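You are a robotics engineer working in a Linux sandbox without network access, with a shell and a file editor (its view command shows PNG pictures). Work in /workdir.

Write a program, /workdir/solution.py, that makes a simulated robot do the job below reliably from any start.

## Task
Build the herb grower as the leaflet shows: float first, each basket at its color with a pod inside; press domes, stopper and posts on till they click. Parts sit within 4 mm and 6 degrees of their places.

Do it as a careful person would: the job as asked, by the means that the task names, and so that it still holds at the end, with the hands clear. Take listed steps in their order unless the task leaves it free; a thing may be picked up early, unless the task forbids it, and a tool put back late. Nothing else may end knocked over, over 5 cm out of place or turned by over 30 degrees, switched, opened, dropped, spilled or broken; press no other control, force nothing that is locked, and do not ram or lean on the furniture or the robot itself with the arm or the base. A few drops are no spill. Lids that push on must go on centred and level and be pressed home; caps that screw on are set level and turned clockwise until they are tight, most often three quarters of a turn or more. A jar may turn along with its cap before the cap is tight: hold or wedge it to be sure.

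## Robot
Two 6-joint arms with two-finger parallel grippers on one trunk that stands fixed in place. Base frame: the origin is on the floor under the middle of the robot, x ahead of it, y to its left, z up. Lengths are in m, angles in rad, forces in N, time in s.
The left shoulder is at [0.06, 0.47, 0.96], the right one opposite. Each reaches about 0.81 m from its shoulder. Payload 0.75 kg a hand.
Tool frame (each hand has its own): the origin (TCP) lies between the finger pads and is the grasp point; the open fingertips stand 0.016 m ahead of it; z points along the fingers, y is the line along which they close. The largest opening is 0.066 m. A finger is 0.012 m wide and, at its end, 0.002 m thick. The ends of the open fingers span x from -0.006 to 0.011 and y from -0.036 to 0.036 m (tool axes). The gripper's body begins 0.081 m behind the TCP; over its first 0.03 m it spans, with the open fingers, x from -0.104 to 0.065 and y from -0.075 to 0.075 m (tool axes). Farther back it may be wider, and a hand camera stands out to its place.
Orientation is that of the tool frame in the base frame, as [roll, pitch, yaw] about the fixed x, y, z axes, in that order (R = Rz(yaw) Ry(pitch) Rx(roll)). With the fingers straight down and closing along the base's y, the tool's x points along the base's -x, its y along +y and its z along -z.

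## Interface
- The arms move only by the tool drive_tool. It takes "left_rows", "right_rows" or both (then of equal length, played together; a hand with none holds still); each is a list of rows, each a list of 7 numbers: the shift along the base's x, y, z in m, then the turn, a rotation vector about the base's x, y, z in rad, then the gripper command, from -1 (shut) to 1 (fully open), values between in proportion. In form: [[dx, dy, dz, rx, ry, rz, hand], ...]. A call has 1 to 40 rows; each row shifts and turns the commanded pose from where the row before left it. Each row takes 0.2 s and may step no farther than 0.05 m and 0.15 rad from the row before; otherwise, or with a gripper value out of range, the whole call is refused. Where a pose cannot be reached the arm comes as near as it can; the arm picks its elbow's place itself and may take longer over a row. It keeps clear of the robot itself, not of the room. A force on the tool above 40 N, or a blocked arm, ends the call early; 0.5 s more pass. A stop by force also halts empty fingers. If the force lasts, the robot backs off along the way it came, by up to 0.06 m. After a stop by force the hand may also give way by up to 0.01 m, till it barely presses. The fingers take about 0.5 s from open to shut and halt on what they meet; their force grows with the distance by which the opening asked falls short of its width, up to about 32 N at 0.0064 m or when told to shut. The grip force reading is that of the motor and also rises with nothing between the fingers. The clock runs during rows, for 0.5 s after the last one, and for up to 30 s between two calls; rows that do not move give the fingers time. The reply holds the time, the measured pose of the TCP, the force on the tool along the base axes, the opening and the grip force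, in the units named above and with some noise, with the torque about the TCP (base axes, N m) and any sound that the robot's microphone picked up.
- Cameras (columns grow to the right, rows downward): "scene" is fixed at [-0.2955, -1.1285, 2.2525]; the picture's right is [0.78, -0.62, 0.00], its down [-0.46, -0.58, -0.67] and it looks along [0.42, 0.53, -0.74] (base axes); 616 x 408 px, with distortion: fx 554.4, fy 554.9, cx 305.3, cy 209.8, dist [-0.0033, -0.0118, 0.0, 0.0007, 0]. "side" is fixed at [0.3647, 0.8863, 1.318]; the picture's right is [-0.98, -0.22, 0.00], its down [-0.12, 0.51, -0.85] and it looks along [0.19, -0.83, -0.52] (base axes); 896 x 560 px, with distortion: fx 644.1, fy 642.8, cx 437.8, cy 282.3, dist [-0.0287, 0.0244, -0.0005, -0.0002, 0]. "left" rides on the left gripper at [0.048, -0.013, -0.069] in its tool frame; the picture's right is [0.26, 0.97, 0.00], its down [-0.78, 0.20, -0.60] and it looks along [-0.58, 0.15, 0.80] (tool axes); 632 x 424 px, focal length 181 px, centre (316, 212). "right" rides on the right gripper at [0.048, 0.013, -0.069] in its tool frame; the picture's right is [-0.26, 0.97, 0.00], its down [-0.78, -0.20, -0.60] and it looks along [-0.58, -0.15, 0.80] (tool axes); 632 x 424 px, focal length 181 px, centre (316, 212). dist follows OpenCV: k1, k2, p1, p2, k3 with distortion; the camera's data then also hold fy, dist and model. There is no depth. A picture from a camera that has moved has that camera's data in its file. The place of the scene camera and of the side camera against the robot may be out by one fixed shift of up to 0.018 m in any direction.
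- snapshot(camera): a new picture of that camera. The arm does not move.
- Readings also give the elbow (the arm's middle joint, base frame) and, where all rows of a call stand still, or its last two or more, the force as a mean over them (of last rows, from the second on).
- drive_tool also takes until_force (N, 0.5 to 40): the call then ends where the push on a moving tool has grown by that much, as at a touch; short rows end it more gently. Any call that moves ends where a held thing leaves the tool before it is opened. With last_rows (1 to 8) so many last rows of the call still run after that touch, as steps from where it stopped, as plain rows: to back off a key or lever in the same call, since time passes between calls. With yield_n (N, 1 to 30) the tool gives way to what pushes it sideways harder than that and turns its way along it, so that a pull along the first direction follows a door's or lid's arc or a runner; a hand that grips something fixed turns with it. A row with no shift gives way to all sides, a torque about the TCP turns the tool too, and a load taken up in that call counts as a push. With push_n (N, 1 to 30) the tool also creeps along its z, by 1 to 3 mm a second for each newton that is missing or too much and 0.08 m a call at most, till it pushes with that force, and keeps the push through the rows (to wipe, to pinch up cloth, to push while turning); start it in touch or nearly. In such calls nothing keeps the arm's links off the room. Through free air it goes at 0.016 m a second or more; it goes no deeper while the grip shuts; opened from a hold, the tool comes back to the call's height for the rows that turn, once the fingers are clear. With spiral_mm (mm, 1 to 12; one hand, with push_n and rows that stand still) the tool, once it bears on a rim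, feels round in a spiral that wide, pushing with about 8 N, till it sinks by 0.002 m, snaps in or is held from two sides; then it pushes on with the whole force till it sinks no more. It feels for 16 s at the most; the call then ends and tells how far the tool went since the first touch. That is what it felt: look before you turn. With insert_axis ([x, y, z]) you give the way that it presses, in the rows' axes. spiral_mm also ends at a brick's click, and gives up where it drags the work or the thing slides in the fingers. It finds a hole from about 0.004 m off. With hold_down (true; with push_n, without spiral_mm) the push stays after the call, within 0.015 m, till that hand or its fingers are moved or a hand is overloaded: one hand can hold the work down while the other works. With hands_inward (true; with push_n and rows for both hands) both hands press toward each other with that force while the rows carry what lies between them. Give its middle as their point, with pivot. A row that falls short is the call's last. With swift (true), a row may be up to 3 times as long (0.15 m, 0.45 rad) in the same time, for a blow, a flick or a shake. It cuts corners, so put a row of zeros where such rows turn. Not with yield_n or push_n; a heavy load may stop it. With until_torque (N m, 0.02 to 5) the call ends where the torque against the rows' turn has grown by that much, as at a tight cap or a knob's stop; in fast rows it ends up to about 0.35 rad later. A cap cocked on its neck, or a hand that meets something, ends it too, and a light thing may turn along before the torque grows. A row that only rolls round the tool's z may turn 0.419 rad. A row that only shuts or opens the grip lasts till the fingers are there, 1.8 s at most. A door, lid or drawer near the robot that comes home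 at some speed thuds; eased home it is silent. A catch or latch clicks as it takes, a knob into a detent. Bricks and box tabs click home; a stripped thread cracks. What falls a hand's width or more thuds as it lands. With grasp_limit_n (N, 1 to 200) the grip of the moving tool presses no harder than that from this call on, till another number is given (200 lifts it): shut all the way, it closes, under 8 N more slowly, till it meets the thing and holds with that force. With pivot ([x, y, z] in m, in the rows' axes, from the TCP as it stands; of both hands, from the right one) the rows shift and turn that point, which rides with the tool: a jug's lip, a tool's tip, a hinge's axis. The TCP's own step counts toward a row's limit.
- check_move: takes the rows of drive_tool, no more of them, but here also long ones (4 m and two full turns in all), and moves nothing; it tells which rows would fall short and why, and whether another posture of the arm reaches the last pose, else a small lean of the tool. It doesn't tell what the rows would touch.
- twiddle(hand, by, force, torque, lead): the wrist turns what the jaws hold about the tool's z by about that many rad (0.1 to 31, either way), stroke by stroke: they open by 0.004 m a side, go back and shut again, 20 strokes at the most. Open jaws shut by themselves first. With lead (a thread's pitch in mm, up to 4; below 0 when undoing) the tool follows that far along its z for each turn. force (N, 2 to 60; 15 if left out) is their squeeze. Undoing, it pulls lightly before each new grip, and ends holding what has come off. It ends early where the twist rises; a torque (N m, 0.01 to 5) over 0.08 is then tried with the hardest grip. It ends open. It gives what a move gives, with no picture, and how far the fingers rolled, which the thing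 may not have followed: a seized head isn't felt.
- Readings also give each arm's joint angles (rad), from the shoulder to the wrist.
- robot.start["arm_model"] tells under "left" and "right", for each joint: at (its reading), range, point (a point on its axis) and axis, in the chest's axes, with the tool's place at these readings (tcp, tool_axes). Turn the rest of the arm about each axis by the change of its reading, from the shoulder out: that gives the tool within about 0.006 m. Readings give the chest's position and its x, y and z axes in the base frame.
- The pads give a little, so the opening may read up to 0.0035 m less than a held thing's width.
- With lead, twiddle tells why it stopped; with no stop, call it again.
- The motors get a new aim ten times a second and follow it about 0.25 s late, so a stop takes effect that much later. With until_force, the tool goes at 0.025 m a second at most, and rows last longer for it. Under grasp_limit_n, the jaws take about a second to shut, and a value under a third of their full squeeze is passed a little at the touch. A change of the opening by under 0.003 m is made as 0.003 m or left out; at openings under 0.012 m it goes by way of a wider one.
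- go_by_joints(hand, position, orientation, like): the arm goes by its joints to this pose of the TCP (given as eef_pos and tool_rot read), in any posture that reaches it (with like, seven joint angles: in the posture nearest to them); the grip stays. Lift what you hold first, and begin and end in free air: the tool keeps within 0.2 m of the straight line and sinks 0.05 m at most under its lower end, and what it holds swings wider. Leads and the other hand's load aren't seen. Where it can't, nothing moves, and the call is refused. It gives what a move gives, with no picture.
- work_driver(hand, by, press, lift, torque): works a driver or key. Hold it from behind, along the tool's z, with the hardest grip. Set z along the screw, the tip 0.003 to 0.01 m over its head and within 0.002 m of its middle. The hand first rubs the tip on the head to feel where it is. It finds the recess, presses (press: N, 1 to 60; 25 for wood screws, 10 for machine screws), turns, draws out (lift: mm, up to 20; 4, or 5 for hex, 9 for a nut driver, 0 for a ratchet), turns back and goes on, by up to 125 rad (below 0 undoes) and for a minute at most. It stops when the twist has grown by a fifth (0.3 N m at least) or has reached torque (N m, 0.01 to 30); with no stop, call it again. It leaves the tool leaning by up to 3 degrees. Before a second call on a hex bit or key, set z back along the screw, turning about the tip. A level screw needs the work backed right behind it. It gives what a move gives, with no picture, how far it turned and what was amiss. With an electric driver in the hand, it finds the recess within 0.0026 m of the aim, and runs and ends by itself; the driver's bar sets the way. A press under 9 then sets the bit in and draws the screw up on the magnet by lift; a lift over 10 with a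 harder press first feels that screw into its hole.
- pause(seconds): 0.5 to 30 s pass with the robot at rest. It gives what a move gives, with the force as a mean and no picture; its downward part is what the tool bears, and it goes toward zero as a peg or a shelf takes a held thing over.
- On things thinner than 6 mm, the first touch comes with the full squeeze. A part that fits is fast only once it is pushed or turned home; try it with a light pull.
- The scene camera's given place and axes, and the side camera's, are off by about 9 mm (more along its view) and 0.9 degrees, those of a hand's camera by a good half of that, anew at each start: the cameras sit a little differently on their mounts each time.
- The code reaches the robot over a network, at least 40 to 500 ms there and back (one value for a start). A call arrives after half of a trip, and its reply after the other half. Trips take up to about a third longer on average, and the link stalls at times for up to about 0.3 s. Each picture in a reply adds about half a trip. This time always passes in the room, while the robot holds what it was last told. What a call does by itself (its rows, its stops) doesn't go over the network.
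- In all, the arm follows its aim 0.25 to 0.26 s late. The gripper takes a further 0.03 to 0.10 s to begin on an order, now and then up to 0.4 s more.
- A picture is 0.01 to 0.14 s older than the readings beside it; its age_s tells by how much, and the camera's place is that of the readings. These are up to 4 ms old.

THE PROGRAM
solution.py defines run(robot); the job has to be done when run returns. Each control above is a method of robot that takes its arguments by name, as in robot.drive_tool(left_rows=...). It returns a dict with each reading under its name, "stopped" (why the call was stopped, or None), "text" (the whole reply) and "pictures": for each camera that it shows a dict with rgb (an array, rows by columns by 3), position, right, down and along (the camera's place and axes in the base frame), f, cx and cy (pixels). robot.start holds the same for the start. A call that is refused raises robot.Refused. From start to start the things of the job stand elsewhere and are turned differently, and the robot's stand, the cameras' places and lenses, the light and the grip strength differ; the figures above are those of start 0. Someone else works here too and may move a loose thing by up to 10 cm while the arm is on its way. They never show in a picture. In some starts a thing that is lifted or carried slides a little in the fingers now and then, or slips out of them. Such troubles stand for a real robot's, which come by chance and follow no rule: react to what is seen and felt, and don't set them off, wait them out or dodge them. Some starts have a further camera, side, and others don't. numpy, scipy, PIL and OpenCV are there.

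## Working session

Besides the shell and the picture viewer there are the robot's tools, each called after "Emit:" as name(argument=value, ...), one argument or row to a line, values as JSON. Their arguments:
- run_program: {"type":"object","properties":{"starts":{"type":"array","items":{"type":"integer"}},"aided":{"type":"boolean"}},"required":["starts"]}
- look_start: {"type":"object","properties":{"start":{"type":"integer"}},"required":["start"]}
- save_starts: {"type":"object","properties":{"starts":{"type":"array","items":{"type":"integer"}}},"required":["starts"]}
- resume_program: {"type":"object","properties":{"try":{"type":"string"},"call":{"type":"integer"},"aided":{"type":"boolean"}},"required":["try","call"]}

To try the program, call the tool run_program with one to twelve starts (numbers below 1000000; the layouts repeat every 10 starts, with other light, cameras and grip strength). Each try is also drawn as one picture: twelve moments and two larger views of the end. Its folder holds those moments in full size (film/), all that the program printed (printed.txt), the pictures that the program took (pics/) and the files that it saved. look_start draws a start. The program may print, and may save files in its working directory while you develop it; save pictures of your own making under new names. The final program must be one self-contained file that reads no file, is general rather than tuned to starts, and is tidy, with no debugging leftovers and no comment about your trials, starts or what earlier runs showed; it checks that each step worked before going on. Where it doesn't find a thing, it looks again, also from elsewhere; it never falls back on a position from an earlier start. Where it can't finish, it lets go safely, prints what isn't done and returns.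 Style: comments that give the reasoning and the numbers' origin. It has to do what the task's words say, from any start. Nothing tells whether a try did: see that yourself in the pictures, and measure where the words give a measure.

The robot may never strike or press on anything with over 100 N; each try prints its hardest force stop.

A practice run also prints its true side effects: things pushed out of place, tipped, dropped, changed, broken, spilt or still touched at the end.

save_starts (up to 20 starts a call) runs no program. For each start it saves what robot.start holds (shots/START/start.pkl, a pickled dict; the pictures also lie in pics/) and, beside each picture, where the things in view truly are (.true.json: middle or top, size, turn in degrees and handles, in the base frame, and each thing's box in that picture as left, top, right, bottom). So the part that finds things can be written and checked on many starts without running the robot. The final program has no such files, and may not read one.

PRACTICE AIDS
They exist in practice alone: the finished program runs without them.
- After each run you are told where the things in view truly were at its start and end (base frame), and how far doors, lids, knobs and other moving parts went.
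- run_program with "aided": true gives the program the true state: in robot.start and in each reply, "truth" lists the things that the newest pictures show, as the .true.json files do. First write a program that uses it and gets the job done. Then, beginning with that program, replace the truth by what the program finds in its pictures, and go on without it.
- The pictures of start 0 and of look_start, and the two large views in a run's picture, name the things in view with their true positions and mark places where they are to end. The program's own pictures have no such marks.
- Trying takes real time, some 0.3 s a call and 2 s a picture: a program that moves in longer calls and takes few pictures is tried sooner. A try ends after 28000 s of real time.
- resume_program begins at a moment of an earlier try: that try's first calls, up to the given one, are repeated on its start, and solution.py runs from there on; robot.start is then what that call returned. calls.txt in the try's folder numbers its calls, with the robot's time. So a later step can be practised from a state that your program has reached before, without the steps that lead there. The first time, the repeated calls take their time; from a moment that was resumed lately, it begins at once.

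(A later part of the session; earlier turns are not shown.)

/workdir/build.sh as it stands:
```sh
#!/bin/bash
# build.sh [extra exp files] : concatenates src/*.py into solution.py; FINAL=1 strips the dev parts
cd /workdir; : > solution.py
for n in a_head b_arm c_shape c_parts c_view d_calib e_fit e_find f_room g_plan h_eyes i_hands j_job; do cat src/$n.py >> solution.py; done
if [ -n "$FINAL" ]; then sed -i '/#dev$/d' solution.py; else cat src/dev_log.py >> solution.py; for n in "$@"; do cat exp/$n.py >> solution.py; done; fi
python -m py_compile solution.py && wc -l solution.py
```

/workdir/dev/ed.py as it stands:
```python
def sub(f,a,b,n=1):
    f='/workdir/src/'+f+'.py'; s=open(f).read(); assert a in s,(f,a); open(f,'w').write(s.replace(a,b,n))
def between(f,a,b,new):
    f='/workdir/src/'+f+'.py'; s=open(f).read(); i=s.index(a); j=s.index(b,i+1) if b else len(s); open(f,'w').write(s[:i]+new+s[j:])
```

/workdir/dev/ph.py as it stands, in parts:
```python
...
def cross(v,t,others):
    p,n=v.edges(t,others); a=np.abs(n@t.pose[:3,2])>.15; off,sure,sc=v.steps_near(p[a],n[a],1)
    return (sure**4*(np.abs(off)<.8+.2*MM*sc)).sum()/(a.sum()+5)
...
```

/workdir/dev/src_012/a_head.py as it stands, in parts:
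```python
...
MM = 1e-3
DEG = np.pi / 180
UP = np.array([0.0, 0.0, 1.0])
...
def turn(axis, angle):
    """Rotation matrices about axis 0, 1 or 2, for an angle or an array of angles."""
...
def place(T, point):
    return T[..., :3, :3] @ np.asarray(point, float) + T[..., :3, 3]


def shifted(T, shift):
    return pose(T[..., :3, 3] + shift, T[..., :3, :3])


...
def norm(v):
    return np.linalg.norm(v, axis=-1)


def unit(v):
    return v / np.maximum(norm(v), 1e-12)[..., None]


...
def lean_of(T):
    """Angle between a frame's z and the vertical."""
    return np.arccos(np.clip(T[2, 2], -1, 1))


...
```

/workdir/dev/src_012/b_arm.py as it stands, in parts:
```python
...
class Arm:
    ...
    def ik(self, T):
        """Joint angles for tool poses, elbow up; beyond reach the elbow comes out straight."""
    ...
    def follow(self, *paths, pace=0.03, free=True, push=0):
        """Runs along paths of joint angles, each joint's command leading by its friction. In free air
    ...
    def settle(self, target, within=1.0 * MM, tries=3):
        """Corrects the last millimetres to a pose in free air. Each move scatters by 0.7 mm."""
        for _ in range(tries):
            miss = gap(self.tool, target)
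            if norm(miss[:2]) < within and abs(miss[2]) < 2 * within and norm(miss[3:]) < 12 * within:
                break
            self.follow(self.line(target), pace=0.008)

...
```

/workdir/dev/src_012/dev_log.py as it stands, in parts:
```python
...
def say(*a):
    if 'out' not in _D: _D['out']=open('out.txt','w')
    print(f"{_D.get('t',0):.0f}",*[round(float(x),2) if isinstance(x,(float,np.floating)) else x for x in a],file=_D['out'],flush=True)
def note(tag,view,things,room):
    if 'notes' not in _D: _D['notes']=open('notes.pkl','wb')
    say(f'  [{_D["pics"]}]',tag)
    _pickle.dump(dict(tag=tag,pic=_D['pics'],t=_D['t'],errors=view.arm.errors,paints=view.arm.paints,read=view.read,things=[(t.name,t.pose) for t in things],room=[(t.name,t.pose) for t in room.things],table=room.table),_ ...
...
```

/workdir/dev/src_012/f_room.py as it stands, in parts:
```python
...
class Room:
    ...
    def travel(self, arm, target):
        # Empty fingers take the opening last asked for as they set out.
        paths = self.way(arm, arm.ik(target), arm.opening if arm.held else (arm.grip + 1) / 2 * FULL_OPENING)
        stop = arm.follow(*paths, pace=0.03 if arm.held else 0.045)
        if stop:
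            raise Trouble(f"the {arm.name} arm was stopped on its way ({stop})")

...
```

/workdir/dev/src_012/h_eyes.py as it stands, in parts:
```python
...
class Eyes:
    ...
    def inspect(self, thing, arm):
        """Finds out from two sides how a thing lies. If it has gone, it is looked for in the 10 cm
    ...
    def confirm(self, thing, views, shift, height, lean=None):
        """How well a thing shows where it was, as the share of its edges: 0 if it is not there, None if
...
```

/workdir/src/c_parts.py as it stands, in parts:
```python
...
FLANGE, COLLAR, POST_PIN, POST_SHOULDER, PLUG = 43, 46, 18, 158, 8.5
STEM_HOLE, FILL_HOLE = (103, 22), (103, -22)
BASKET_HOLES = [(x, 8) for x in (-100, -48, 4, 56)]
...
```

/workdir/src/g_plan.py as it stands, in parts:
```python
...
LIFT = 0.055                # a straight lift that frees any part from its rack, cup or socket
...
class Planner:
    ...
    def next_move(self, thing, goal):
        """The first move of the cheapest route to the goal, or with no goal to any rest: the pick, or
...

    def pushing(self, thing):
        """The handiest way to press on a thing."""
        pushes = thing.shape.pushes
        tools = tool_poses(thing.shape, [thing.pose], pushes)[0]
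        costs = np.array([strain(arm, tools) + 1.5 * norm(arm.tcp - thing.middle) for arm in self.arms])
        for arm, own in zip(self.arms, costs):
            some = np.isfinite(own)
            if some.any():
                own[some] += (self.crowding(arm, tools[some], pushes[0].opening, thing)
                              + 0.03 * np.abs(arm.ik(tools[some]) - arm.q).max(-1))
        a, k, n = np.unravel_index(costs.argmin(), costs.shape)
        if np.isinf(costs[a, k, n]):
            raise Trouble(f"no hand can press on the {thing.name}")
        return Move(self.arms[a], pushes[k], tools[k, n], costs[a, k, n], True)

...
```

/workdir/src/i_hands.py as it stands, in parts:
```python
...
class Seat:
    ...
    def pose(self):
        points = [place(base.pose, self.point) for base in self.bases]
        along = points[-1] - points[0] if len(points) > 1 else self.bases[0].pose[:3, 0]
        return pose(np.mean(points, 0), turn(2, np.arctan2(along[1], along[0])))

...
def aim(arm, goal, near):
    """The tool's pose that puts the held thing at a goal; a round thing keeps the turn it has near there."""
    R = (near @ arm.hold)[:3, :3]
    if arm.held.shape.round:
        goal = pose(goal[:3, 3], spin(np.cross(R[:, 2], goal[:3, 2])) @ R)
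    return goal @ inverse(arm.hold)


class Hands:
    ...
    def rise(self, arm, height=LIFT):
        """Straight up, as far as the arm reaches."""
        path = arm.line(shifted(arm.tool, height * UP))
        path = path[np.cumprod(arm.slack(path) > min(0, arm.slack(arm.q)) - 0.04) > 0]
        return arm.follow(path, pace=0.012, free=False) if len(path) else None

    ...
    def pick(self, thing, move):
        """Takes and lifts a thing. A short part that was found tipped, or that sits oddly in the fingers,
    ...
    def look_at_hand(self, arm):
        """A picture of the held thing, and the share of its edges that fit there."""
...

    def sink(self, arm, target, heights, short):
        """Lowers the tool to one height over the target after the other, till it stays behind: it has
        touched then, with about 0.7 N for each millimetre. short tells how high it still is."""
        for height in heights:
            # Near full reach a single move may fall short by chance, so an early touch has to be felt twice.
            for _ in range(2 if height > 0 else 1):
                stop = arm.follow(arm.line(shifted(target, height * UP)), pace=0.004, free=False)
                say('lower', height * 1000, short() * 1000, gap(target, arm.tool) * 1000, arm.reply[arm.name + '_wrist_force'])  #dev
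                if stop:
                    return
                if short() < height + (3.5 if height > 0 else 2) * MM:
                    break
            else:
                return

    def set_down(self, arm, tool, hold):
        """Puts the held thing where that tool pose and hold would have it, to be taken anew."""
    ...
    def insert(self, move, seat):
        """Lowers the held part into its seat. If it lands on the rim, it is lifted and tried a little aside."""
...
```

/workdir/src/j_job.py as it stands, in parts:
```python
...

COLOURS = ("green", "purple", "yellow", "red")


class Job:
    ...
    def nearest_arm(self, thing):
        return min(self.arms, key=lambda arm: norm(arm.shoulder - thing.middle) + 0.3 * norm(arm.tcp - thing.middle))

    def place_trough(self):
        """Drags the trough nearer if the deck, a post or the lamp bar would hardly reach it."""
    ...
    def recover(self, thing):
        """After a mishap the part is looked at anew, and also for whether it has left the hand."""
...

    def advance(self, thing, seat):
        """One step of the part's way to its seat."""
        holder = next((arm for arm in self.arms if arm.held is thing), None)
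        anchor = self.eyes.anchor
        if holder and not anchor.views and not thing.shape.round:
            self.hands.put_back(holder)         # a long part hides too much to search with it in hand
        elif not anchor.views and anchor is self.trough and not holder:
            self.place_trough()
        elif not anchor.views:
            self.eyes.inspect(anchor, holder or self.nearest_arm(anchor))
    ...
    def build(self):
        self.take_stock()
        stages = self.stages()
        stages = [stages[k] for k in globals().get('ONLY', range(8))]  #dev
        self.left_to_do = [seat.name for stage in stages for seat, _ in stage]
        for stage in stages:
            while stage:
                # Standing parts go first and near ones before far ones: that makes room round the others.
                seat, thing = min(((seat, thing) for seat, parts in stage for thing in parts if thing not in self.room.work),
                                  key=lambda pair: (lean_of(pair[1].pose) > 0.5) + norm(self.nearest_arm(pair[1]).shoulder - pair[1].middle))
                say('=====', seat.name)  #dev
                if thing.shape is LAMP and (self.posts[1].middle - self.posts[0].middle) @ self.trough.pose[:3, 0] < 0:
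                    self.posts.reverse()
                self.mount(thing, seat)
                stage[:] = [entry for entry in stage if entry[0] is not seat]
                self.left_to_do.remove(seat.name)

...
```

View /workdir/v/a.png

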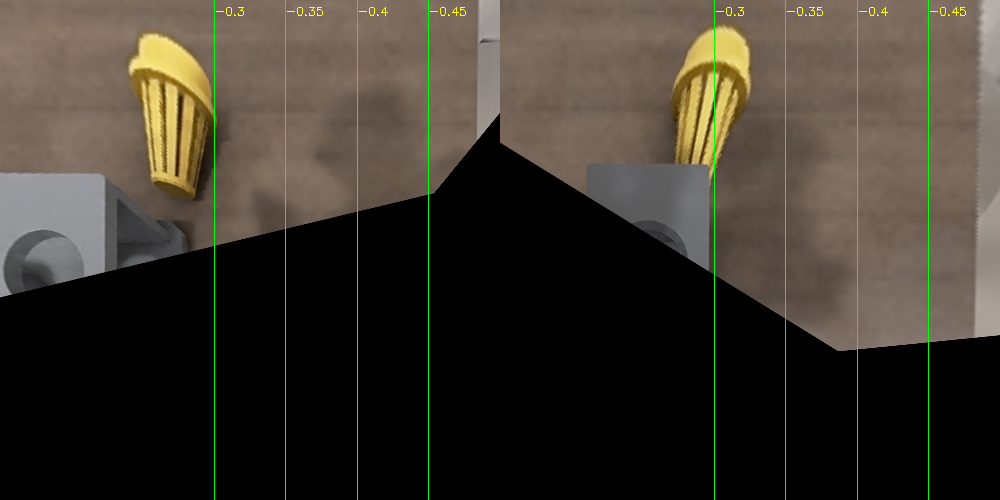

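```bash
cd /workdir && python - <<'E'
import sys; sys.path.insert(0,'dev')
from ed import *
sub('g_plan',"""    def pushing(self, thing):
""",'''    def rolling(self, basket, arm):
        """The poses of a lying basket as it rolls 60 degrees round its cone's tip toward an arm, and
        those of the float that pushes it near its foot: 5 mm above the table, and at first 8 mm away."""
        tip, along = place(basket.pose, CONE_TIP * MM * UP), unit(basket.pose[:3, 2] * [1, 1, 0])
        side = np.sign(np.cross(along, arm.shoulder - tip)[2])
        turns = pose(tip, turn(2, side * np.linspace(0, 68, 18) * DEG)) @ pose(-tip)
        beside = place(basket.pose, 15 * MM * UP) - side * 34 * MM * np.cross(UP, along)
        return turns[-3] @ basket.pose, pose(place(turns, [*beside[:2], self.room.table + 5 * MM]))

    def pushing(self, thing):
''')
sub('g_plan',"The poses of a lying basket as it rolls 60 degrees round its cone's tip toward an arm, and\n        those of the float that pushes it near its foot:","A lying basket's pose once it has rolled 60 degrees round its cone's tip toward an arm, and the\n        poses of the float that pushes it near its foot:")
sub('c_parts',"STEM_HOLE, FILL_HOLE =","CONE_TIP = -45.5            # where the line through a basket's foot and flange meets its axis\nSTEM_HOLE, FILL_HOLE =")
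sub('i_hands',"""    def sink(self, arm, target, heights, short):
""",'''    def roll(self, basket, move, rolled, way):
        """Pushes a lying basket along with the part in the hand, slowly enough for it to stop when that does."""
        arm, basket.views = move.arm, []
        self.room.travel(arm, shifted(move.tool, LIFT * UP))
        view = self.look_at_hand(arm)[0]
        note('roll', view, [basket], self.room)  #dev
        if self.eyes.confirm(basket, [view], 2, 0.8) != 0:
            arm.settle(aim(arm, way[0], move.tool), within=1.5 * MM)
            arm.follow(arm.ik(shifted(arm.tool, way[:, :3, 3] - way[0, :3, 3])), pace=0.003, free=False)
            basket.pose = rolled
            self.rise(arm)

    def sink(self, arm, target, heights, short):
''')
sub('j_job',"""    def advance(self, thing, seat):
""",'''    def fetch(self, basket):
        """Rolls a basket nearer that lies too far off to be gripped. The float, held by its stem, serves
        as a longer finger."""
        arm = min(self.arms, key=lambda arm: norm(arm.shoulder - basket.middle))
        for _ in range(16):
            holder = next((arm for arm in self.arms if arm.held), None)
            try:
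                if norm((basket.middle - arm.shoulder)[:2]) < REACH - 0.015 * (not basket.views) or lean_of(basket.pose) < 30 * DEG:
                    return
                if not holder:
                    self.place_trough()
                if not basket.views:
                    self.eyes.inspect(basket, holder or arm)
                elif not holder and not self.float.views:
                    self.eyes.inspect(self.float, self.nearest_arm(self.float))
                else:
                    rolled, way = self.planner.rolling(basket, arm)
                    move = self.planner.next_move(self.float, way[0])
                    say('fetch', move.arm.name, bool(holder), move.last, move.cost)  #dev
                    if not holder:
                        self.hands.pick(self.float, move)
                    elif move.last:
                        self.hands.roll(basket, move, rolled, way)
                    else:
                        self.hands.set_down(holder, move.tool, holder.hold)
            except Trouble as trouble:
                say('TROUBLE', trouble)  #dev
                self.recover(self.float)

    def advance(self, thing, seat):
''')
sub('j_job','''"yellow", "red")
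''','''"yellow", "red")
REACH = 0.737               # from the shoulder to fingertips on the table, tilted by 45 degrees
''')
sub('j_job',"""        for stage in stages:
            while stage:""","""        for basket in self.baskets:
            self.fetch(basket)
        for stage in stages:
            while stage:""")
E
./build.sh; cat dev/fake2.py | head -60; cat src/dev_log.py
```

```text
2353 solution.py
# kinematic stand-in with blind vision stubs: catches plain bugs in planning/handling. usage: fake2.py 20 21 ..
import sys,os,pickle,numpy as np,time
sys.path.insert(0,'/workdir/dev')
from fake import *
D='/tmp/f'+sys.argv[1]; os.makedirs(D,exist_ok=True); os.chdir(D)
for k in('pose','norm','UP','MM','DEG','lean_of'): globals()[k]=G[k]
def go(s):
    r=R(f'/workdir/runs/007_start{s}'); F=pickle.load(open(f'/workdir/runs/007_start{s}/found.pkl','rb')); G['_D'].clear()
    for p in r.start['pictures'].values(): p['rgb']=np.zeros((424,632,3),np.uint8)
    def stock(j):
        by={}
        for n,T in F: by.setdefault(n,[]).append(T)
        for n,L in dict(trough=[j.trough],deck=[j.deck],lamp=[j.lamp],float=[j.float],stopper=[j.stopper],pod=j.pods,dome=j.domes,post=j.posts,small=j.trays[:1],large=j.trays[1:],leaflet=[j.leaflet],**{c:[b] for c,b in zip(G['COLOURS'],j.baskets)}).items():
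            for t,T in zip(L,by[n]):
                t.pose=T; t.pose=G['levelled'](t); j.room.things.append(t)
        j.room.table=np.mean([t.pose[2,3] for t in j.trays]); j.room.work=[j.trough]
        t=j.stopper; on=j.room.distance((t.middle*[1,1,0]+(j.room.table+.004)*UP)[None],[t],False)[0]<0
        t.pose=t.shape.resting(t.middle*[1,1,0]+(j.room.table+.008*on)*UP,*((np.pi/2,np.arctan2(t.pose[1,2],t.pose[0,2])) if s in(25,26) else ()))
        if j.lamp.pose[:3,0]@j.deck.pose[:3,0]<0: j.lamp.pose=j.lamp.pose@pose(R=G['turn'](2,np.pi))
        for a in j.arms: a.paints=np.float32(list(G['PAINTS'].values())); j.hands.rise(a,max(1.04-a.tcp[2],.005))
    G['Job'].take_stock=stock
    G['fit']=lambda t,*a,**k:1.; G['likeness']=lambda *a:.5; G['guesses']=lambda *a:[]
    take=G.setdefault('_take',G['Hands'].take)
    def take2(h,t,m): r.w=m.grasp.width or .03; return take(h,t,m)
    G['Hands'].take=take2
    drive=r.drive_tool
    def d2(**kw):
        o=drive(**kw)
        for h in r.a:
            if o[h+'_grip_width']<1e-4: o[h+'_grip_width']=r.w
        o['text']='heard: snap' if np.random.rand()<.15 else ''; return o
    r.drive_tool=d2; G['note']=lambda *a:0
    t=time.time(); G['run'](r); print(s,'sim',round(r.t),'cpu',round(time.time()-t)); os.system(f"grep -v '!' out.txt > out{s}.txt; grep -E 'TROUBLE|pull|improv' out{s}.txt")
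for s in sys.argv[1:]: go(int(s))


import pickle as _pickle, time as _time
np.set_printoptions(precision=1,suppress=True,linewidth=220)
_D={}
def say(*a):
    if 'out' not in _D: _D['out']=open('out.txt','w')
    print(f"{_D.get('t',0):.0f}",*[round(float(x),2) if isinstance(x,(float,np.floating)) else x for x in a],file=_D['out'],flush=True)
def note(tag,view,things,room):
    if 'notes' not in _D: _D['notes']=open('notes.pkl','wb')
    say(f'  [{_D["pics"]}]',tag)
    _pickle.dump(dict(tag=tag,pic=_D['pics'],t=_D['t'],errors=view.arm.errors,paints=view.arm.paints,read=view.read,things=[(t.name,t.pose) for t in things],room=[(t.name,t.pose) for t in room.things],table=room.table),_D['notes']); _D['notes'].flush()
class Log:
    def __init__(s,robot):
        s.r=robot; s.start=robot.start; s.Refused=robot.Refused; s.f=open('log.pkl','wb'); s.n=0; s.put('start',{},robot.start); _D['pics']=-1
    def put(s,name,kw,r):
        r=dict(r); r['pictures']={c:{k:v for k,v in p.items() if k!='rgb'} for c,p in r.get('pictures',{}).items()}; r['wall']=_time.time(); r['cpu']=_time.process_time()
        _pickle.dump((name,kw,r),s.f); s.f.flush(); _D['t']=r.get('time_s',_D.get('t',0))
        if name=='snapshot': _D['pics']+=1
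        extra=[l for l in r.get('text','').split('\n') if name not in('start','snapshot') and l and not l.startswith(('time_s','left_','right_','chest','left joints allow','right joints allow','stops so far'))]
        if extra: say('   !',s.n,' | '.join(extra)[:300])
    def __getattr__(s,name):
        def f(**kw):
            r=getattr(s.r,name)(**kw); s.n+=1; s.put(name,kw,r); return r
        return f
```

```bash
cd /workdir && python - <<'E'
import sys; sys.path.insert(0,'dev')
from ed import *
sub('j_job',"""            try:
                if norm((basket.middle - arm.shoulder)[:2]) < REACH - 0.015 * (not basket.views) or lean_of(basket.pose) < 30 * DEG:
                    return
""","""            doubt = 0 if basket.views else 0.015
            if norm((basket.middle - arm.shoulder)[:2]) + doubt < REACH or abs(basket.pose[2, 2]) > 0.5:
                return
            try:
""")
E
./build.sh; (python dev/fake2.py 24 > /tmp/a24 2>&1 &  python dev/fake2.py 20 > /tmp/a20 2>&1; wait); cat /tmp/a24 /tmp/a20 | cut -c1-200; grep -n -m14 -E "fetch|pick|place|=====" /tmp/f24/out24.txt
```

```text
2354 solution.py
18 pull? worst 2.02 0.33 [-40.  -0.   0.   0.   0.  15.]
24 sim 1942 cpu 33
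15 pull? worst inf 1.12 [-60.  60.   0.   0.   0.   0.]
44 pull? worst 1.12 1.12 [-0. -0.  0.  0.  0.  0.]
638 improvise yellow basket [24.  6.  0. 11. 17. 41. 46. 48.] 3.9
20 sim 2047 cpu 36
7:40 fetch right False True 7.04
12:55 picked float askew False False 0.0 1.0
13:55 fetch right True True 5.48
16:73 ===== float
17:73 place float right False 3.16
25:96 pick float left 1.2
29:111 pick float left 0.8
34:129 picked float askew False False 0.0 1.0
35:129 place float left True 0.8
49:160 ===== deck
51:170 pick deck left 1.33
56:184 picked deck askew False False 0.0 1.0
57:184 place deck left True 1.01
73:240 ===== purple basket
```

Emit:
run_program(
  starts=[86,87,88,89,90,91,92,93,95,114,124,134],
  aided=true,
)

```text
start 86: the program ran to its end; ended at 2179 s after 1046 calls; force stops 0; side effects: none; picture: runs/015_start86/film.png
truly, at the start (base frame, m): stoneware trough middle [0.551, 0.208, 0.773], turned -132.0 degrees; level float middle [0.558, -0.005, 0.79], turned 153.0 degrees; planting deck middle [0.52, 0.589, 0.761], turned 4.0 degrees; green seed basket middle [0.563, -0.203, 0.781], turned -89.0 degrees; peat pod middle [0.383, -0.147, 0.771], turned 168.0 degrees; purple seed basket middle [0.411, -0.205, 0.781], turned -89.0 degrees; peat pod middle [0.486, -0.134, 0.771], turned -89.0 degrees; yellow seed basket middle [0.639, -0.202, 0.781], turned -89.0 degrees; peat pod middle [0.562, -0.133, 0.771], turned -89.0 degrees; red seed basket middle [0.487, -0.204, 0.781], turned -89.0 degrees; peat pod middle [0.638, -0.132, 0.771], turned -89.0 degrees; lamp bar middle [0.528, 0.482, 0.768], turned 4.0 degrees; humidity dome middle [0.38, -0.08, 0.764], turned -129.0 degrees; humidity dome middle [0.485, -0.067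, 0.764], turned -89.0 degrees; humidity dome middle [0.561, -0.066, 0.764], turned -89.0 degrees; humidity dome middle [0.653, -0.034, 0.764], turned 32.0 degrees
truly, at the end (base frame, m): stoneware trough middle [0.55, 0.21, 0.773], turned -131.0 degrees; level float middle [0.5, 0.117, 0.79], turned -155.0 degrees; planting deck middle [0.55, 0.209, 0.807], turned -131.0 degrees; green seed basket middle [0.622, 0.278, 0.801], turned -119.0 degrees; peat pod middle [0.622, 0.278, 0.8], turned 25.0 degrees; purple seed basket middle [0.587, 0.24, 0.801], turned 0.0 degrees; peat pod middle [0.586, 0.24, 0.8], turned 111.0 degrees; yellow seed basket middle [0.553, 0.2, 0.801], turned -76.0 degrees; peat pod middle [0.554, 0.201, 0.8], turned -31.0 degrees; red seed basket middle [0.519, 0.161, 0.801], turned -28.0 degrees; peat pod middle [0.519, 0.161, 0.8], turned -33.0 degrees; lamp bar middle [0.549, 0.209, 0.938], turned -131.0 degrees; humidity dome middle [0.622, 0.278, 0.834], turned -73.0 degrees; humidity dome middle [0.587, 0.24, 0.834], turned 177.0 degrees; humidity dome middle [0.553, 0.2, 0.834], turned -41.0 degrees; humidity dome middle [0.519, 0.161, 0.834], turned 79.0 degrees

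start 87: the program ran to its end; ended at 2483 s after 1125 calls; force stops 0; side effects: none; picture: runs/015_start87/film.png
truly, at the start (base frame, m): stoneware trough middle [0.502, 0.202, 0.773], turned -26.0 degrees; level float middle [0.562, 0.067, 0.753], turned 27.0 degrees; planting deck middle [0.522, 0.588, 0.761], turned 1.0 degrees; green seed basket middle [0.559, -0.202, 0.781], turned -90.0 degrees; peat pod middle [0.409, -0.056, 0.771], turned 96.0 degrees; purple seed basket middle [0.407, -0.201, 0.781], turned -90.0 degrees; peat pod middle [0.457, -0.122, 0.771], turned 44.0 degrees; yellow seed basket middle [0.727, -0.263, 0.757], turned -116.0 degrees; peat pod middle [0.511, -0.125, 0.771], turned -130.0 degrees; red seed basket middle [0.483, -0.202, 0.781], turned -90.0 degrees; peat pod middle [0.668, -0.141, 0.771], turned -116.0 degrees; lamp bar middle [0.525, 0.481, 0.768], turned 1.0 degrees; humidity dome middle [0.349, -0.073, 0.762], turned -15.0 degrees; humidity dome middle [0.484, -0.065, 0.764], turned -90.0 degrees; humidity dome middle [0.56, -0.065, 0.764], turned -90.0 degrees; humidity dome middle [0.661, -0.036, 0.764], turned -170.0 degrees
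truly, at the end (base frame, m): stoneware trough middle [0.501, 0.202, 0.773], turned -26.0 degrees; level float middle [0.605, 0.177, 0.79], turned -27.0 degrees; planting deck middle [0.502, 0.201, 0.807], turned -25.0 degrees; green seed basket middle [0.415, 0.251, 0.801], turned 77.0 degrees; peat pod middle [0.463, 0.228, 0.8], turned -105.0 degrees; purple seed basket middle [0.462, 0.229, 0.801], turned 146.0 degrees; peat pod middle [0.416, 0.251, 0.8], turned -159.0 degrees; yellow seed basket middle [0.509, 0.206, 0.801], turned 109.0 degrees; peat pod middle [0.509, 0.206, 0.8], turned 25.0 degrees; red seed basket middle [0.557, 0.185, 0.801], turned -166.0 degrees; peat pod middle [0.557, 0.185, 0.8], turned 175.0 degrees; lamp bar middle [0.502, 0.2, 0.938], turned -25.0 degrees; humidity dome middle [0.415, 0.251, 0.834], turned -42.0 degrees; humidity dome middle [0.462, 0.229, 0.834], turned 57.0 degrees; humidity dome middle [0.509, 0.206, 0.834], turned 60.0 degrees; humidity dome middle [0.557, 0.185, 0.834], turned 129.0 degrees
solution.py:1811: RuntimeWarning: invalid value encountered in arccos
  say('down', gap(arm.tool, target) * 1000, 'tilt', np.degrees(np.arccos(-target[2, 2])))  #dev

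start 88: the program ran to its end; ended at 2317 s after 929 calls; force stops 0; side effects: none; picture: runs/015_start88/film.png
truly, at the start (base frame, m): stoneware trough middle [0.55, 0.199, 0.773], turned -175.0 degrees; level float middle [0.564, 0.014, 0.79], turned -10.0 degrees; planting deck middle [0.521, 0.587, 0.761], turned 0.0 degrees; green seed basket middle [0.559, -0.197, 0.781], turned -90.0 degrees; peat pod middle [0.407, -0.127, 0.771], turned -90.0 degrees; purple seed basket middle [0.407, -0.197, 0.781], turned -90.0 degrees; peat pod middle [0.516, -0.128, 0.771], turned -79.0 degrees; yellow seed basket middle [0.686, -0.279, 0.758], turned 5.0 degrees; peat pod middle [0.559, -0.127, 0.771], turned -90.0 degrees; red seed basket middle [0.483, -0.197, 0.781], turned -90.0 degrees; peat pod middle [0.626, -0.154, 0.771], turned 151.0 degrees; lamp bar middle [0.521, 0.48, 0.768], turned 0.0 degrees; humidity dome middle [0.393, -0.064, 0.764], turned 32.0 degrees; humidity dome middle [0.483, -0.06, 0.764], turned -90.0 degrees; humidity dome middle [0.559, -0.06, 0.764], turned -90.0 degrees; humidity dome middle [0.634, -0.08, 0.764], turned 19.0 degrees
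truly, at the end (base frame, m): stoneware trough middle [0.549, 0.2, 0.773], turned -175.0 degrees; level float middle [0.449, 0.168, 0.79], turned 1.0 degrees; planting deck middle [0.55, 0.199, 0.807], turned -175.0 degrees; green seed basket middle [0.651, 0.199, 0.801], turned -88.0 degrees; peat pod middle [0.652, 0.199, 0.8], turned -67.0 degrees; purple seed basket middle [0.6, 0.194, 0.801], turned 23.0 degrees; peat pod middle [0.6, 0.194, 0.8], turned 154.0 degrees; yellow seed basket middle [0.548, 0.19, 0.801], turned -100.0 degrees; peat pod middle [0.548, 0.19, 0.8], turned -88.0 degrees; red seed basket middle [0.496, 0.185, 0.801], turned -70.0 degrees; peat pod middle [0.496, 0.185, 0.8], turned 164.0 degrees; lamp bar middle [0.55, 0.199, 0.938], turned -174.0 degrees; humidity dome middle [0.651, 0.199, 0.834], turned 30.0 degrees; humidity dome middle [0.6, 0.194, 0.834], turned -89.0 degrees; humidity dome middle [0.548, 0.19, 0.834], turned 106.0 degrees; humidity dome middle [0.496, 0.185, 0.834], turned 16.0 degrees

start 89: the program ran to its end; ended at 3860 s after 1525 calls; force stops 2, the hardest at 40 N; side effects: none; picture: runs/015_start89/film.png
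truly, at the start (base frame, m): stoneware trough middle [0.489, 0.088, 0.773], turned 44.0 degrees; level float middle [0.581, -0.145, 0.79], turned -80.0 degrees; planting deck middle [0.571, 0.437, 0.761], turned 0.0 degrees; green seed basket middle [0.602, -0.355, 0.781], turned -91.0 degrees; peat pod middle [0.451, -0.282, 0.771], turned -91.0 degrees; purple seed basket middle [0.45, -0.352, 0.781], turned -91.0 degrees; peat pod middle [0.527, -0.283, 0.771], turned -91.0 degrees; yellow seed basket middle [0.756, -0.324, 0.758], turned 139.0 degrees; peat pod middle [0.603, -0.285, 0.771], turned -91.0 degrees; red seed basket middle [0.526, -0.353, 0.781], turned -91.0 degrees; peat pod middle [0.714, -0.306, 0.771], turned 128.0 degrees; lamp bar middle [0.571, 0.33, 0.768], turned 0.0 degrees; humidity dome middle [0.467, -0.226, 0.764], turned 161.0 degrees; humidity dome middle [0.529, -0.216, 0.764], turned -91.0 degrees; humidity dome middle [0.605, -0.218, 0.764], turned -91.0 degrees; humidity dome middle [0.681, -0.219, 0.764], turned -91.0 degrees
truly, at the end (base frame, m): stoneware trough middle [0.481, 0.102, 0.773], turned 32.0 degrees; level float middle [0.557, 0.175, 0.79], turned -19.0 degrees; planting deck middle [0.481, 0.102, 0.807], turned 31.0 degrees; green seed basket middle [0.393, 0.057, 0.801], turned -13.0 degrees; peat pod middle [0.394, 0.056, 0.8], turned -8.0 degrees; purple seed basket middle [0.437, 0.084, 0.801], turned -151.0 degrees; peat pod middle [0.437, 0.084, 0.8], turned 136.0 degrees; yellow seed basket middle [0.482, 0.111, 0.801], turned 66.0 degrees; peat pod middle [0.481, 0.111, 0.8], turned -64.0 degrees; red seed basket middle [0.526, 0.138, 0.801], turned -30.0 degrees; peat pod middle [0.526, 0.139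, 0.8], turned -166.0 degrees; lamp bar middle [0.481, 0.103, 0.938], turned 32.0 degrees; humidity dome middle [0.393, 0.057, 0.834], turned -124.0 degrees; humidity dome middle [0.437, 0.084, 0.834], turned -98.0 degrees; humidity dome middle [0.482, 0.111, 0.834], turned -98.0 degrees; humidity dome middle [0.526, 0.138, 0.834], turned 121.0 degrees

start 90: the program ran to its end; ended at 3167 s after 1538 calls; force stops 0; side effects: none; picture: runs/015_start90/film.png
truly, at the start (base frame, m): stoneware trough middle [0.559, 0.074, 0.773], turned 27.0 degrees; level float middle [0.561, -0.13, 0.79], turned -98.0 degrees; planting deck middle [0.571, 0.437, 0.761], turned 0.0 degrees; green seed basket middle [0.665, -0.387, 0.769], turned -19.0 degrees; peat pod middle [0.457, -0.257, 0.771], turned -90.0 degrees; purple seed basket middle [0.457, -0.327, 0.781], turned -90.0 degrees; peat pod middle [0.533, -0.257, 0.771], turned -90.0 degrees; yellow seed basket middle [0.769, -0.345, 0.758], turned -129.0 degrees; peat pod middle [0.581, -0.26, 0.771], turned 80.0 degrees; red seed basket middle [0.533, -0.327, 0.781], turned -90.0 degrees; peat pod middle [0.685, -0.257, 0.771], turned -90.0 degrees; lamp bar middle [0.571, 0.33, 0.768], turned 0.0 degrees; humidity dome middle [0.457, -0.19, 0.764], turned -90.0 degrees; humidity dome middle [0.533, -0.19, 0.764], turned -90.0 degrees; humidity dome middle [0.609, -0.19, 0.764], turned -90.0 degrees; humidity dome middle [0.719, -0.176, 0.764], turned 108.0 degrees
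truly, at the end (base frame, m): stoneware trough middle [0.498, 0.13, 0.773], turned 25.0 degrees; level float middle [0.582, 0.193, 0.79], turned 33.0 degrees; planting deck middle [0.499, 0.129, 0.807], turned 25.0 degrees; green seed basket middle [0.406, 0.094, 0.801], turned -167.0 degrees; peat pod middle [0.406, 0.093, 0.8], turned 125.0 degrees; purple seed basket middle [0.454, 0.116, 0.801], turned 130.0 degrees; peat pod middle [0.453, 0.115, 0.8], turned -146.0 degrees; yellow seed basket middle [0.499, 0.137, 0.801], turned 100.0 degrees; peat pod middle [0.499, 0.138, 0.8], turned 79.0 degrees; red seed basket middle [0.547, 0.16, 0.801], turned 24.0 degrees; peat pod middle [0.546, 0.16, 0.8], turned -76.0 degrees; lamp bar middle [0.571, 0.33, 0.768], turned 0.0 degrees; humidity dome middle [0.406, 0.094, 0.834], turned 107.0 degrees; humidity dome middle [0.454, 0.116, 0.834], turned 110.0 degrees; humidity dome middle [0.499, 0.137, 0.834], turned -63.0 degrees; humidity dome middle [0.547, 0.16, 0.834], turned 155.0 degrees
Stopped because the post is nowhere to be seen. Not done: post, lamp bar.

start 91: the program ran to its end; ended at 2149 s after 940 calls; force stops 0; side effects: none; picture: runs/015_start91/film.png
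truly, at the start (base frame, m): stoneware trough middle [0.497, 0.065, 0.773], turned -37.0 degrees; level float middle [0.62, -0.147, 0.79], turned 109.0 degrees; planting deck middle [0.571, 0.437, 0.761], turned 0.0 degrees; green seed basket middle [0.609, -0.347, 0.781], turned -90.0 degrees; peat pod middle [0.412, -0.271, 0.771], turned -2.0 degrees; purple seed basket middle [0.457, -0.347, 0.781], turned -90.0 degrees; peat pod middle [0.496, -0.291, 0.771], turned -178.0 degrees; yellow seed basket middle [0.685, -0.347, 0.781], turned -90.0 degrees; peat pod middle [0.609, -0.277, 0.771], turned -90.0 degrees; red seed basket middle [0.533, -0.347, 0.781], turned -90.0 degrees; peat pod middle [0.724, -0.28, 0.771], turned 168.0 degrees; lamp bar middle [0.571, 0.33, 0.768], turned 0.0 degrees; humidity dome middle [0.457, -0.21, 0.764], turned -90.0 degrees; humidity dome middle [0.533, -0.21, 0.764], turned -90.0 degrees; humidity dome middle [0.609, -0.21, 0.764], turned -90.0 degrees; humidity dome middle [0.685, -0.21, 0.764], turned -90.0 degrees
truly, at the end (base frame, m): stoneware trough middle [0.479, 0.098, 0.773], turned -95.0 degrees; level float middle [0.492, -0.006, 0.79], turned 122.0 degrees; planting deck middle [0.479, 0.098, 0.807], turned -95.0 degrees; green seed basket middle [0.496, 0.196, 0.801], turned 80.0 degrees; peat pod middle [0.497, 0.197, 0.8], turned 139.0 degrees; purple seed basket middle [0.492, 0.144, 0.801], turned -170.0 degrees; peat pod middle [0.492, 0.144, 0.8], turned -30.0 degrees; yellow seed basket middle [0.488, 0.093, 0.801], turned -142.0 degrees; peat pod middle [0.488, 0.093, 0.8], turned -155.0 degrees; red seed basket middle [0.483, 0.041, 0.801], turned 70.0 degrees; peat pod middle [0.484,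 0.041, 0.8], turned -177.0 degrees; lamp bar middle [0.479, 0.098, 0.938], turned -95.0 degrees; humidity dome middle [0.496, 0.196, 0.834], turned -7.0 degrees; humidity dome middle [0.492, 0.144, 0.834], turned -6.0 degrees; humidity dome middle [0.488, 0.093, 0.834], turned -6.0 degrees; humidity dome middle [0.483, 0.041, 0.834], turned -52.0 degrees
solution.py:1811: RuntimeWarning: invalid value encountered in arccos
  say('down', gap(arm.tool, target) * 1000, 'tilt', np.degrees(np.arccos(-target[2, 2])))  #dev

start 92: the program ran to its end; ended at 2339 s after 1011 calls; force stops 0; side effects: none; picture: runs/015_start92/film.png
truly, at the start (base frame, m): stoneware trough middle [0.572, 0.001, 0.773], turned -133.0 degrees; level float middle [0.649, -0.194, 0.79], turned 100.0 degrees; planting deck middle [0.623, 0.39, 0.761], turned 1.0 degrees; green seed basket middle [0.659, -0.397, 0.781], turned -90.0 degrees; peat pod middle [0.535, -0.359, 0.772], turned -82.0 degrees; purple seed basket middle [0.419, -0.379, 0.754], turned 96.0 degrees; peat pod middle [0.583, -0.327, 0.771], turned -90.0 degrees; yellow seed basket middle [0.735, -0.397, 0.781], turned -90.0 degrees; peat pod middle [0.627, -0.319, 0.771], turned -7.0 degrees; red seed basket middle [0.583, -0.397, 0.781], turned -90.0 degrees; peat pod middle [0.761, -0.341, 0.771], turned 155.0 degrees; lamp bar middle [0.625, 0.283, 0.768], turned 1.0 degrees; humidity dome middle [0.501, -0.282, 0.764], turned 17.0 degrees; humidity dome middle [0.583, -0.26, 0.764], turned -90.0 degrees; humidity dome middle [0.659, -0.26, 0.764], turned -90.0 degrees; humidity dome middle [0.736, -0.283, 0.764], turned -160.0 degrees
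truly, at the end (base frame, m): stoneware trough middle [0.48, 0.029, 0.773], turned -106.0 degrees; level float middle [0.472, -0.076, 0.79], turned 41.0 degrees; planting deck middle [0.48, 0.028, 0.807], turned -106.0 degrees; green seed basket middle [0.515, 0.122, 0.801], turned -4.0 degrees; peat pod middle [0.515, 0.122, 0.8], turned 47.0 degrees; purple seed basket middle [0.5, 0.072, 0.801], turned 25.0 degrees; peat pod middle [0.501, 0.072, 0.8], turned -42.0 degrees; yellow seed basket middle [0.485, 0.021, 0.801], turned -61.0 degrees; peat pod middle [0.484, 0.021, 0.8], turned 89.0 degrees; red seed basket middle [0.473, -0.027, 0.801], turned -39.0 degrees; peat pod middle [0.473, -0.027, 0.8], turned -131.0 degrees; lamp bar middle [0.625, 0.283, 0.768], turned 1.0 degrees; humidity dome middle [0.515, 0.122, 0.834], turned 149.0 degrees; humidity dome middle [0.5, 0.072, 0.834], turned -109.0 degrees; humidity dome middle [0.485, 0.021, 0.834], turned -35.0 degrees; humidity dome middle [0.473, -0.027, 0.834], turned 165.0 degrees
Stopped because the post is nowhere to be seen. Not done: post, lamp bar.

start 93: the program ran to its end; ended at 2283 s after 1086 calls; force stops 0; side effects: none; picture: runs/015_start93/film.png
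truly, at the start (base frame, m): stoneware trough middle [0.491, 0.167, 0.773], turned -140.0 degrees; level float middle [0.612, -0.057, 0.79], turned -86.0 degrees; planting deck middle [0.521, 0.537, 0.761], turned 0.0 degrees; green seed basket middle [0.587, -0.251, 0.781], turned -86.0 degrees; peat pod middle [0.385, -0.19, 0.771], turned 175.0 degrees; purple seed basket middle [0.436, -0.261, 0.781], turned -86.0 degrees; peat pod middle [0.452, -0.134, 0.771], turned -7.0 degrees; yellow seed basket middle [0.663, -0.245, 0.781], turned -86.0 degrees; peat pod middle [0.582, -0.181, 0.771], turned -86.0 degrees; red seed basket middle [0.511, -0.256, 0.781], turned -86.0 degrees; peat pod middle [0.658, -0.176, 0.771], turned -86.0 degrees; lamp bar middle [0.521, 0.43, 0.768], turned 0.0 degrees; humidity dome middle [0.38, -0.122, 0.764], turned -41.0 degrees; humidity dome middle [0.502, -0.119, 0.764], turned -86.0 degrees; humidity dome middle [0.559, -0.093, 0.764], turned 167.0 degrees; humidity dome middle [0.653, -0.109, 0.764], turned -86.0 degrees
truly, at the end (base frame, m): stoneware trough middle [0.49, 0.168, 0.773], turned -140.0 degrees; level float middle [0.425, 0.084, 0.79], turned -49.0 degrees; planting deck middle [0.49, 0.167, 0.807], turned -140.0 degrees; green seed basket middle [0.572, 0.226, 0.801], turned 126.0 degrees; peat pod middle [0.573, 0.225, 0.8], turned 10.0 degrees; purple seed basket middle [0.533, 0.192, 0.801], turned -37.0 degrees; peat pod middle [0.533, 0.192, 0.8], turned 109.0 degrees; yellow seed basket middle [0.493, 0.158, 0.801], turned -44.0 degrees; peat pod middle [0.493, 0.158, 0.8], turned 17.0 degrees; red seed basket middle [0.453, 0.124, 0.801], turned -36.0 degrees; peat pod middle [0.452,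 0.124, 0.8], turned -37.0 degrees; lamp bar middle [0.49, 0.167, 0.938], turned -139.0 degrees; humidity dome middle [0.572, 0.226, 0.834], turned -155.0 degrees; humidity dome middle [0.533, 0.192, 0.834], turned 83.0 degrees; humidity dome middle [0.493, 0.158, 0.834], turned 22.0 degrees; humidity dome middle [0.453, 0.124, 0.834], turned 25.0 degrees

start 95: the program ran to its end; ended at 2004 s after 951 calls; force stops 0; side effects: none; picture: runs/015_start95/film.png
truly, at the start (base frame, m): stoneware trough middle [0.591, 0.194, 0.773], turned -157.0 degrees; level float middle [0.65, -0.06, 0.79], turned -90.0 degrees; planting deck middle [0.571, 0.537, 0.761], turned 0.0 degrees; green seed basket middle [0.613, -0.252, 0.781], turned -90.0 degrees; peat pod middle [0.488, -0.181, 0.771], turned 48.0 degrees; purple seed basket middle [0.461, -0.252, 0.781], turned -90.0 degrees; peat pod middle [0.537, -0.182, 0.771], turned -90.0 degrees; yellow seed basket middle [0.689, -0.252, 0.781], turned -90.0 degrees; peat pod middle [0.613, -0.182, 0.771], turned -90.0 degrees; red seed basket middle [0.537, -0.252, 0.781], turned -90.0 degrees; peat pod middle [0.689, -0.182, 0.771], turned -90.0 degrees; lamp bar middle [0.571, 0.43, 0.768], turned 0.0 degrees; humidity dome middle [0.427, -0.083, 0.764], turned -67.0 degrees; humidity dome middle [0.536, -0.115, 0.764], turned -90.0 degrees; humidity dome middle [0.612, -0.115, 0.764], turned -90.0 degrees; humidity dome middle [0.688, -0.115, 0.764], turned -90.0 degrees
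truly, at the end (base frame, m): stoneware trough middle [0.522, 0.227, 0.773], turned -142.0 degrees; level float middle [0.455, 0.145, 0.79], turned -54.0 degrees; planting deck middle [0.521, 0.226, 0.807], turned -142.0 degrees; green seed basket middle [0.606, 0.281, 0.801], turned -39.0 degrees; peat pod middle [0.605, 0.28, 0.8], turned -153.0 degrees; purple seed basket middle [0.565, 0.249, 0.801], turned -8.0 degrees; peat pod middle [0.565, 0.249, 0.8], turned -22.0 degrees; yellow seed basket middle [0.523, 0.217, 0.801], turned -38.0 degrees; peat pod middle [0.523, 0.217, 0.8], turned -46.0 degrees; red seed basket middle [0.482, 0.184, 0.801], turned -38.0 degrees; peat pod middle [0.483, 0.184, 0.8], turned -49.0 degrees; lamp bar middle [0.519, 0.225, 0.938], turned -142.0 degrees; humidity dome middle [0.606, 0.281, 0.834], turned 162.0 degrees; humidity dome middle [0.565, 0.249, 0.834], turned -9.0 degrees; humidity dome middle [0.523, 0.217, 0.834], turned -55.0 degrees; humidity dome middle [0.482, 0.184, 0.834], turned -57.0 degrees

start 114: the program ran to its end; ended at 2075 s after 939 calls; force stops 0; side effects: none; picture: runs/015_start114/film.png
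truly, at the start (base frame, m): stoneware trough middle [0.538, 0.169, 0.773], turned -151.0 degrees; level float middle [0.591, -0.038, 0.79], turned -111.0 degrees; planting deck middle [0.571, 0.537, 0.761], turned 0.0 degrees; green seed basket middle [0.609, -0.247, 0.781], turned -90.0 degrees; peat pod middle [0.422, -0.195, 0.771], turned 45.0 degrees; purple seed basket middle [0.457, -0.247, 0.781], turned -90.0 degrees; peat pod middle [0.533, -0.177, 0.771], turned -90.0 degrees; yellow seed basket middle [0.78, -0.281, 0.757], turned -113.0 degrees; peat pod middle [0.585, -0.188, 0.771], turned -7.0 degrees; red seed basket middle [0.533, -0.247, 0.781], turned -90.0 degrees; peat pod middle [0.685, -0.177, 0.771], turned -90.0 degrees; lamp bar middle [0.571, 0.43, 0.768], turned 0.0 degrees; humidity dome middle [0.4, -0.114, 0.762], turned -161.0 degrees; humidity dome middle [0.553, -0.092, 0.764], turned 6.0 degrees; humidity dome middle [0.609, -0.11, 0.764], turned -90.0 degrees; humidity dome middle [0.685, -0.11, 0.764], turned -90.0 degrees
truly, at the end (base frame, m): stoneware trough middle [0.537, 0.17, 0.773], turned -150.0 degrees; level float middle [0.458, 0.1, 0.79], turned -83.0 degrees; planting deck middle [0.537, 0.17, 0.807], turned -150.0 degrees; green seed basket middle [0.629, 0.212, 0.801], turned -4.0 degrees; peat pod middle [0.629, 0.213, 0.8], turned 6.0 degrees; purple seed basket middle [0.583, 0.186, 0.801], turned -149.0 degrees; peat pod middle [0.583, 0.186, 0.8], turned 124.0 degrees; yellow seed basket middle [0.539, 0.16, 0.801], turned 126.0 degrees; peat pod middle [0.539, 0.16, 0.8], turned 103.0 degrees; red seed basket middle [0.493, 0.135, 0.801], turned 153.0 degrees; peat pod middle [0.494, 0.135,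 0.8], turned 120.0 degrees; lamp bar middle [0.537, 0.17, 0.938], turned -150.0 degrees; humidity dome middle [0.629, 0.212, 0.834], turned -94.0 degrees; humidity dome middle [0.583, 0.186, 0.834], turned -53.0 degrees; humidity dome middle [0.539, 0.16, 0.834], turned -1.0 degrees; humidity dome middle [0.493, 0.135, 0.834], turned 12.0 degrees
solution.py:1811: RuntimeWarning: invalid value encountered in arccos
  say('down', gap(arm.tool, target) * 1000, 'tilt', np.degrees(np.arccos(-target[2, 2])))  #dev

start 124: the program ran to its end; ended at 2463 s after 1071 calls; force stops 0; side effects: none; picture: runs/015_start124/film.png
truly, at the start (base frame, m): stoneware trough middle [0.538, 0.169, 0.773], turned -151.0 degrees; level float middle [0.591, -0.038, 0.79], turned -111.0 degrees; planting deck middle [0.571, 0.537, 0.761], turned 0.0 degrees; green seed basket middle [0.609, -0.247, 0.781], turned -90.0 degrees; peat pod middle [0.422, -0.195, 0.771], turned 45.0 degrees; purple seed basket middle [0.457, -0.247, 0.781], turned -90.0 degrees; peat pod middle [0.533, -0.177, 0.771], turned -90.0 degrees; yellow seed basket middle [0.78, -0.281, 0.757], turned -113.0 degrees; peat pod middle [0.585, -0.188, 0.771], turned -7.0 degrees; red seed basket middle [0.533, -0.247, 0.781], turned -90.0 degrees; peat pod middle [0.685, -0.177, 0.771], turned -90.0 degrees; lamp bar middle [0.571, 0.43, 0.768], turned 0.0 degrees; humidity dome middle [0.4, -0.114, 0.762], turned -161.0 degrees; humidity dome middle [0.553, -0.092, 0.764], turned 6.0 degrees; humidity dome middle [0.609, -0.11, 0.764], turned -90.0 degrees; humidity dome middle [0.685, -0.11, 0.764], turned -90.0 degrees
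truly, at the end (base frame, m): stoneware trough middle [0.537, 0.17, 0.773], turned -150.0 degrees; level float middle [0.459, 0.099, 0.79], turned -80.0 degrees; planting deck middle [0.538, 0.171, 0.807], turned -150.0 degrees; green seed basket middle [0.628, 0.213, 0.801], turned -7.0 degrees; peat pod middle [0.629, 0.214, 0.8], turned 150.0 degrees; purple seed basket middle [0.584, 0.188, 0.801], turned -139.0 degrees; peat pod middle [0.583, 0.188, 0.8], turned 135.0 degrees; yellow seed basket middle [0.539, 0.161, 0.801], turned -136.0 degrees; peat pod middle [0.539, 0.16, 0.8], turned -49.0 degrees; red seed basket middle [0.494, 0.136, 0.801], turned -36.0 degrees; peat pod middle [0.494, 0.135, 0.8], turned -118.0 degrees; lamp bar middle [0.537, 0.17, 0.938], turned -150.0 degrees; humidity dome middle [0.628, 0.213, 0.834], turned -96.0 degrees; humidity dome middle [0.584, 0.188, 0.834], turned -40.0 degrees; humidity dome middle [0.539, 0.161, 0.834], turned -142.0 degrees; humidity dome middle [0.494, 0.136, 0.834], turned 86.0 degrees

start 134: the program ran to its end; ended at 2618 s after 1060 calls; force stops 0; side effects: none; picture: runs/015_start134/film.png
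truly, at the start (base frame, m): stoneware trough middle [0.538, 0.169, 0.773], turned -151.0 degrees; level float middle [0.591, -0.038, 0.79], turned -111.0 degrees; planting deck middle [0.571, 0.537, 0.761], turned 0.0 degrees; green seed basket middle [0.609, -0.247, 0.781], turned -90.0 degrees; peat pod middle [0.422, -0.195, 0.771], turned 45.0 degrees; purple seed basket middle [0.457, -0.247, 0.781], turned -90.0 degrees; peat pod middle [0.533, -0.177, 0.771], turned -90.0 degrees; yellow seed basket middle [0.78, -0.281, 0.757], turned -113.0 degrees; peat pod middle [0.585, -0.188, 0.771], turned -7.0 degrees; red seed basket middle [0.533, -0.247, 0.781], turned -90.0 degrees; peat pod middle [0.685, -0.177, 0.771], turned -90.0 degrees; lamp bar middle [0.571, 0.43, 0.768], turned 0.0 degrees; humidity dome middle [0.4, -0.114, 0.762], turned -161.0 degrees; humidity dome middle [0.553, -0.092, 0.764], turned 6.0 degrees; humidity dome middle [0.609, -0.11, 0.764], turned -90.0 degrees; humidity dome middle [0.685, -0.11, 0.764], turned -90.0 degrees
truly, at the end (base frame, m): stoneware trough middle [0.537, 0.17, 0.773], turned -150.0 degrees; level float middle [0.459, 0.099, 0.79], turned 40.0 degrees; planting deck middle [0.538, 0.169, 0.807], turned -150.0 degrees; green seed basket middle [0.63, 0.211, 0.801], turned -14.0 degrees; peat pod middle [0.631, 0.211, 0.8], turned 16.0 degrees; purple seed basket middle [0.584, 0.186, 0.801], turned -131.0 degrees; peat pod middle [0.585, 0.185, 0.8], turned 0.0 degrees; yellow seed basket middle [0.539, 0.16, 0.801], turned 165.0 degrees; peat pod middle [0.539, 0.16, 0.8], turned 66.0 degrees; red seed basket middle [0.495, 0.134, 0.801], turned -45.0 degrees; peat pod middle [0.495, 0.133,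 0.8], turned -165.0 degrees; lamp bar middle [0.538, 0.17, 0.938], turned -149.0 degrees; humidity dome middle [0.63, 0.211, 0.834], turned 12.0 degrees; humidity dome middle [0.584, 0.186, 0.834], turned -42.0 degrees; humidity dome middle [0.539, 0.16, 0.834], turned -123.0 degrees; humidity dome middle [0.495, 0.134, 0.834], turned 3.0 degrees
```

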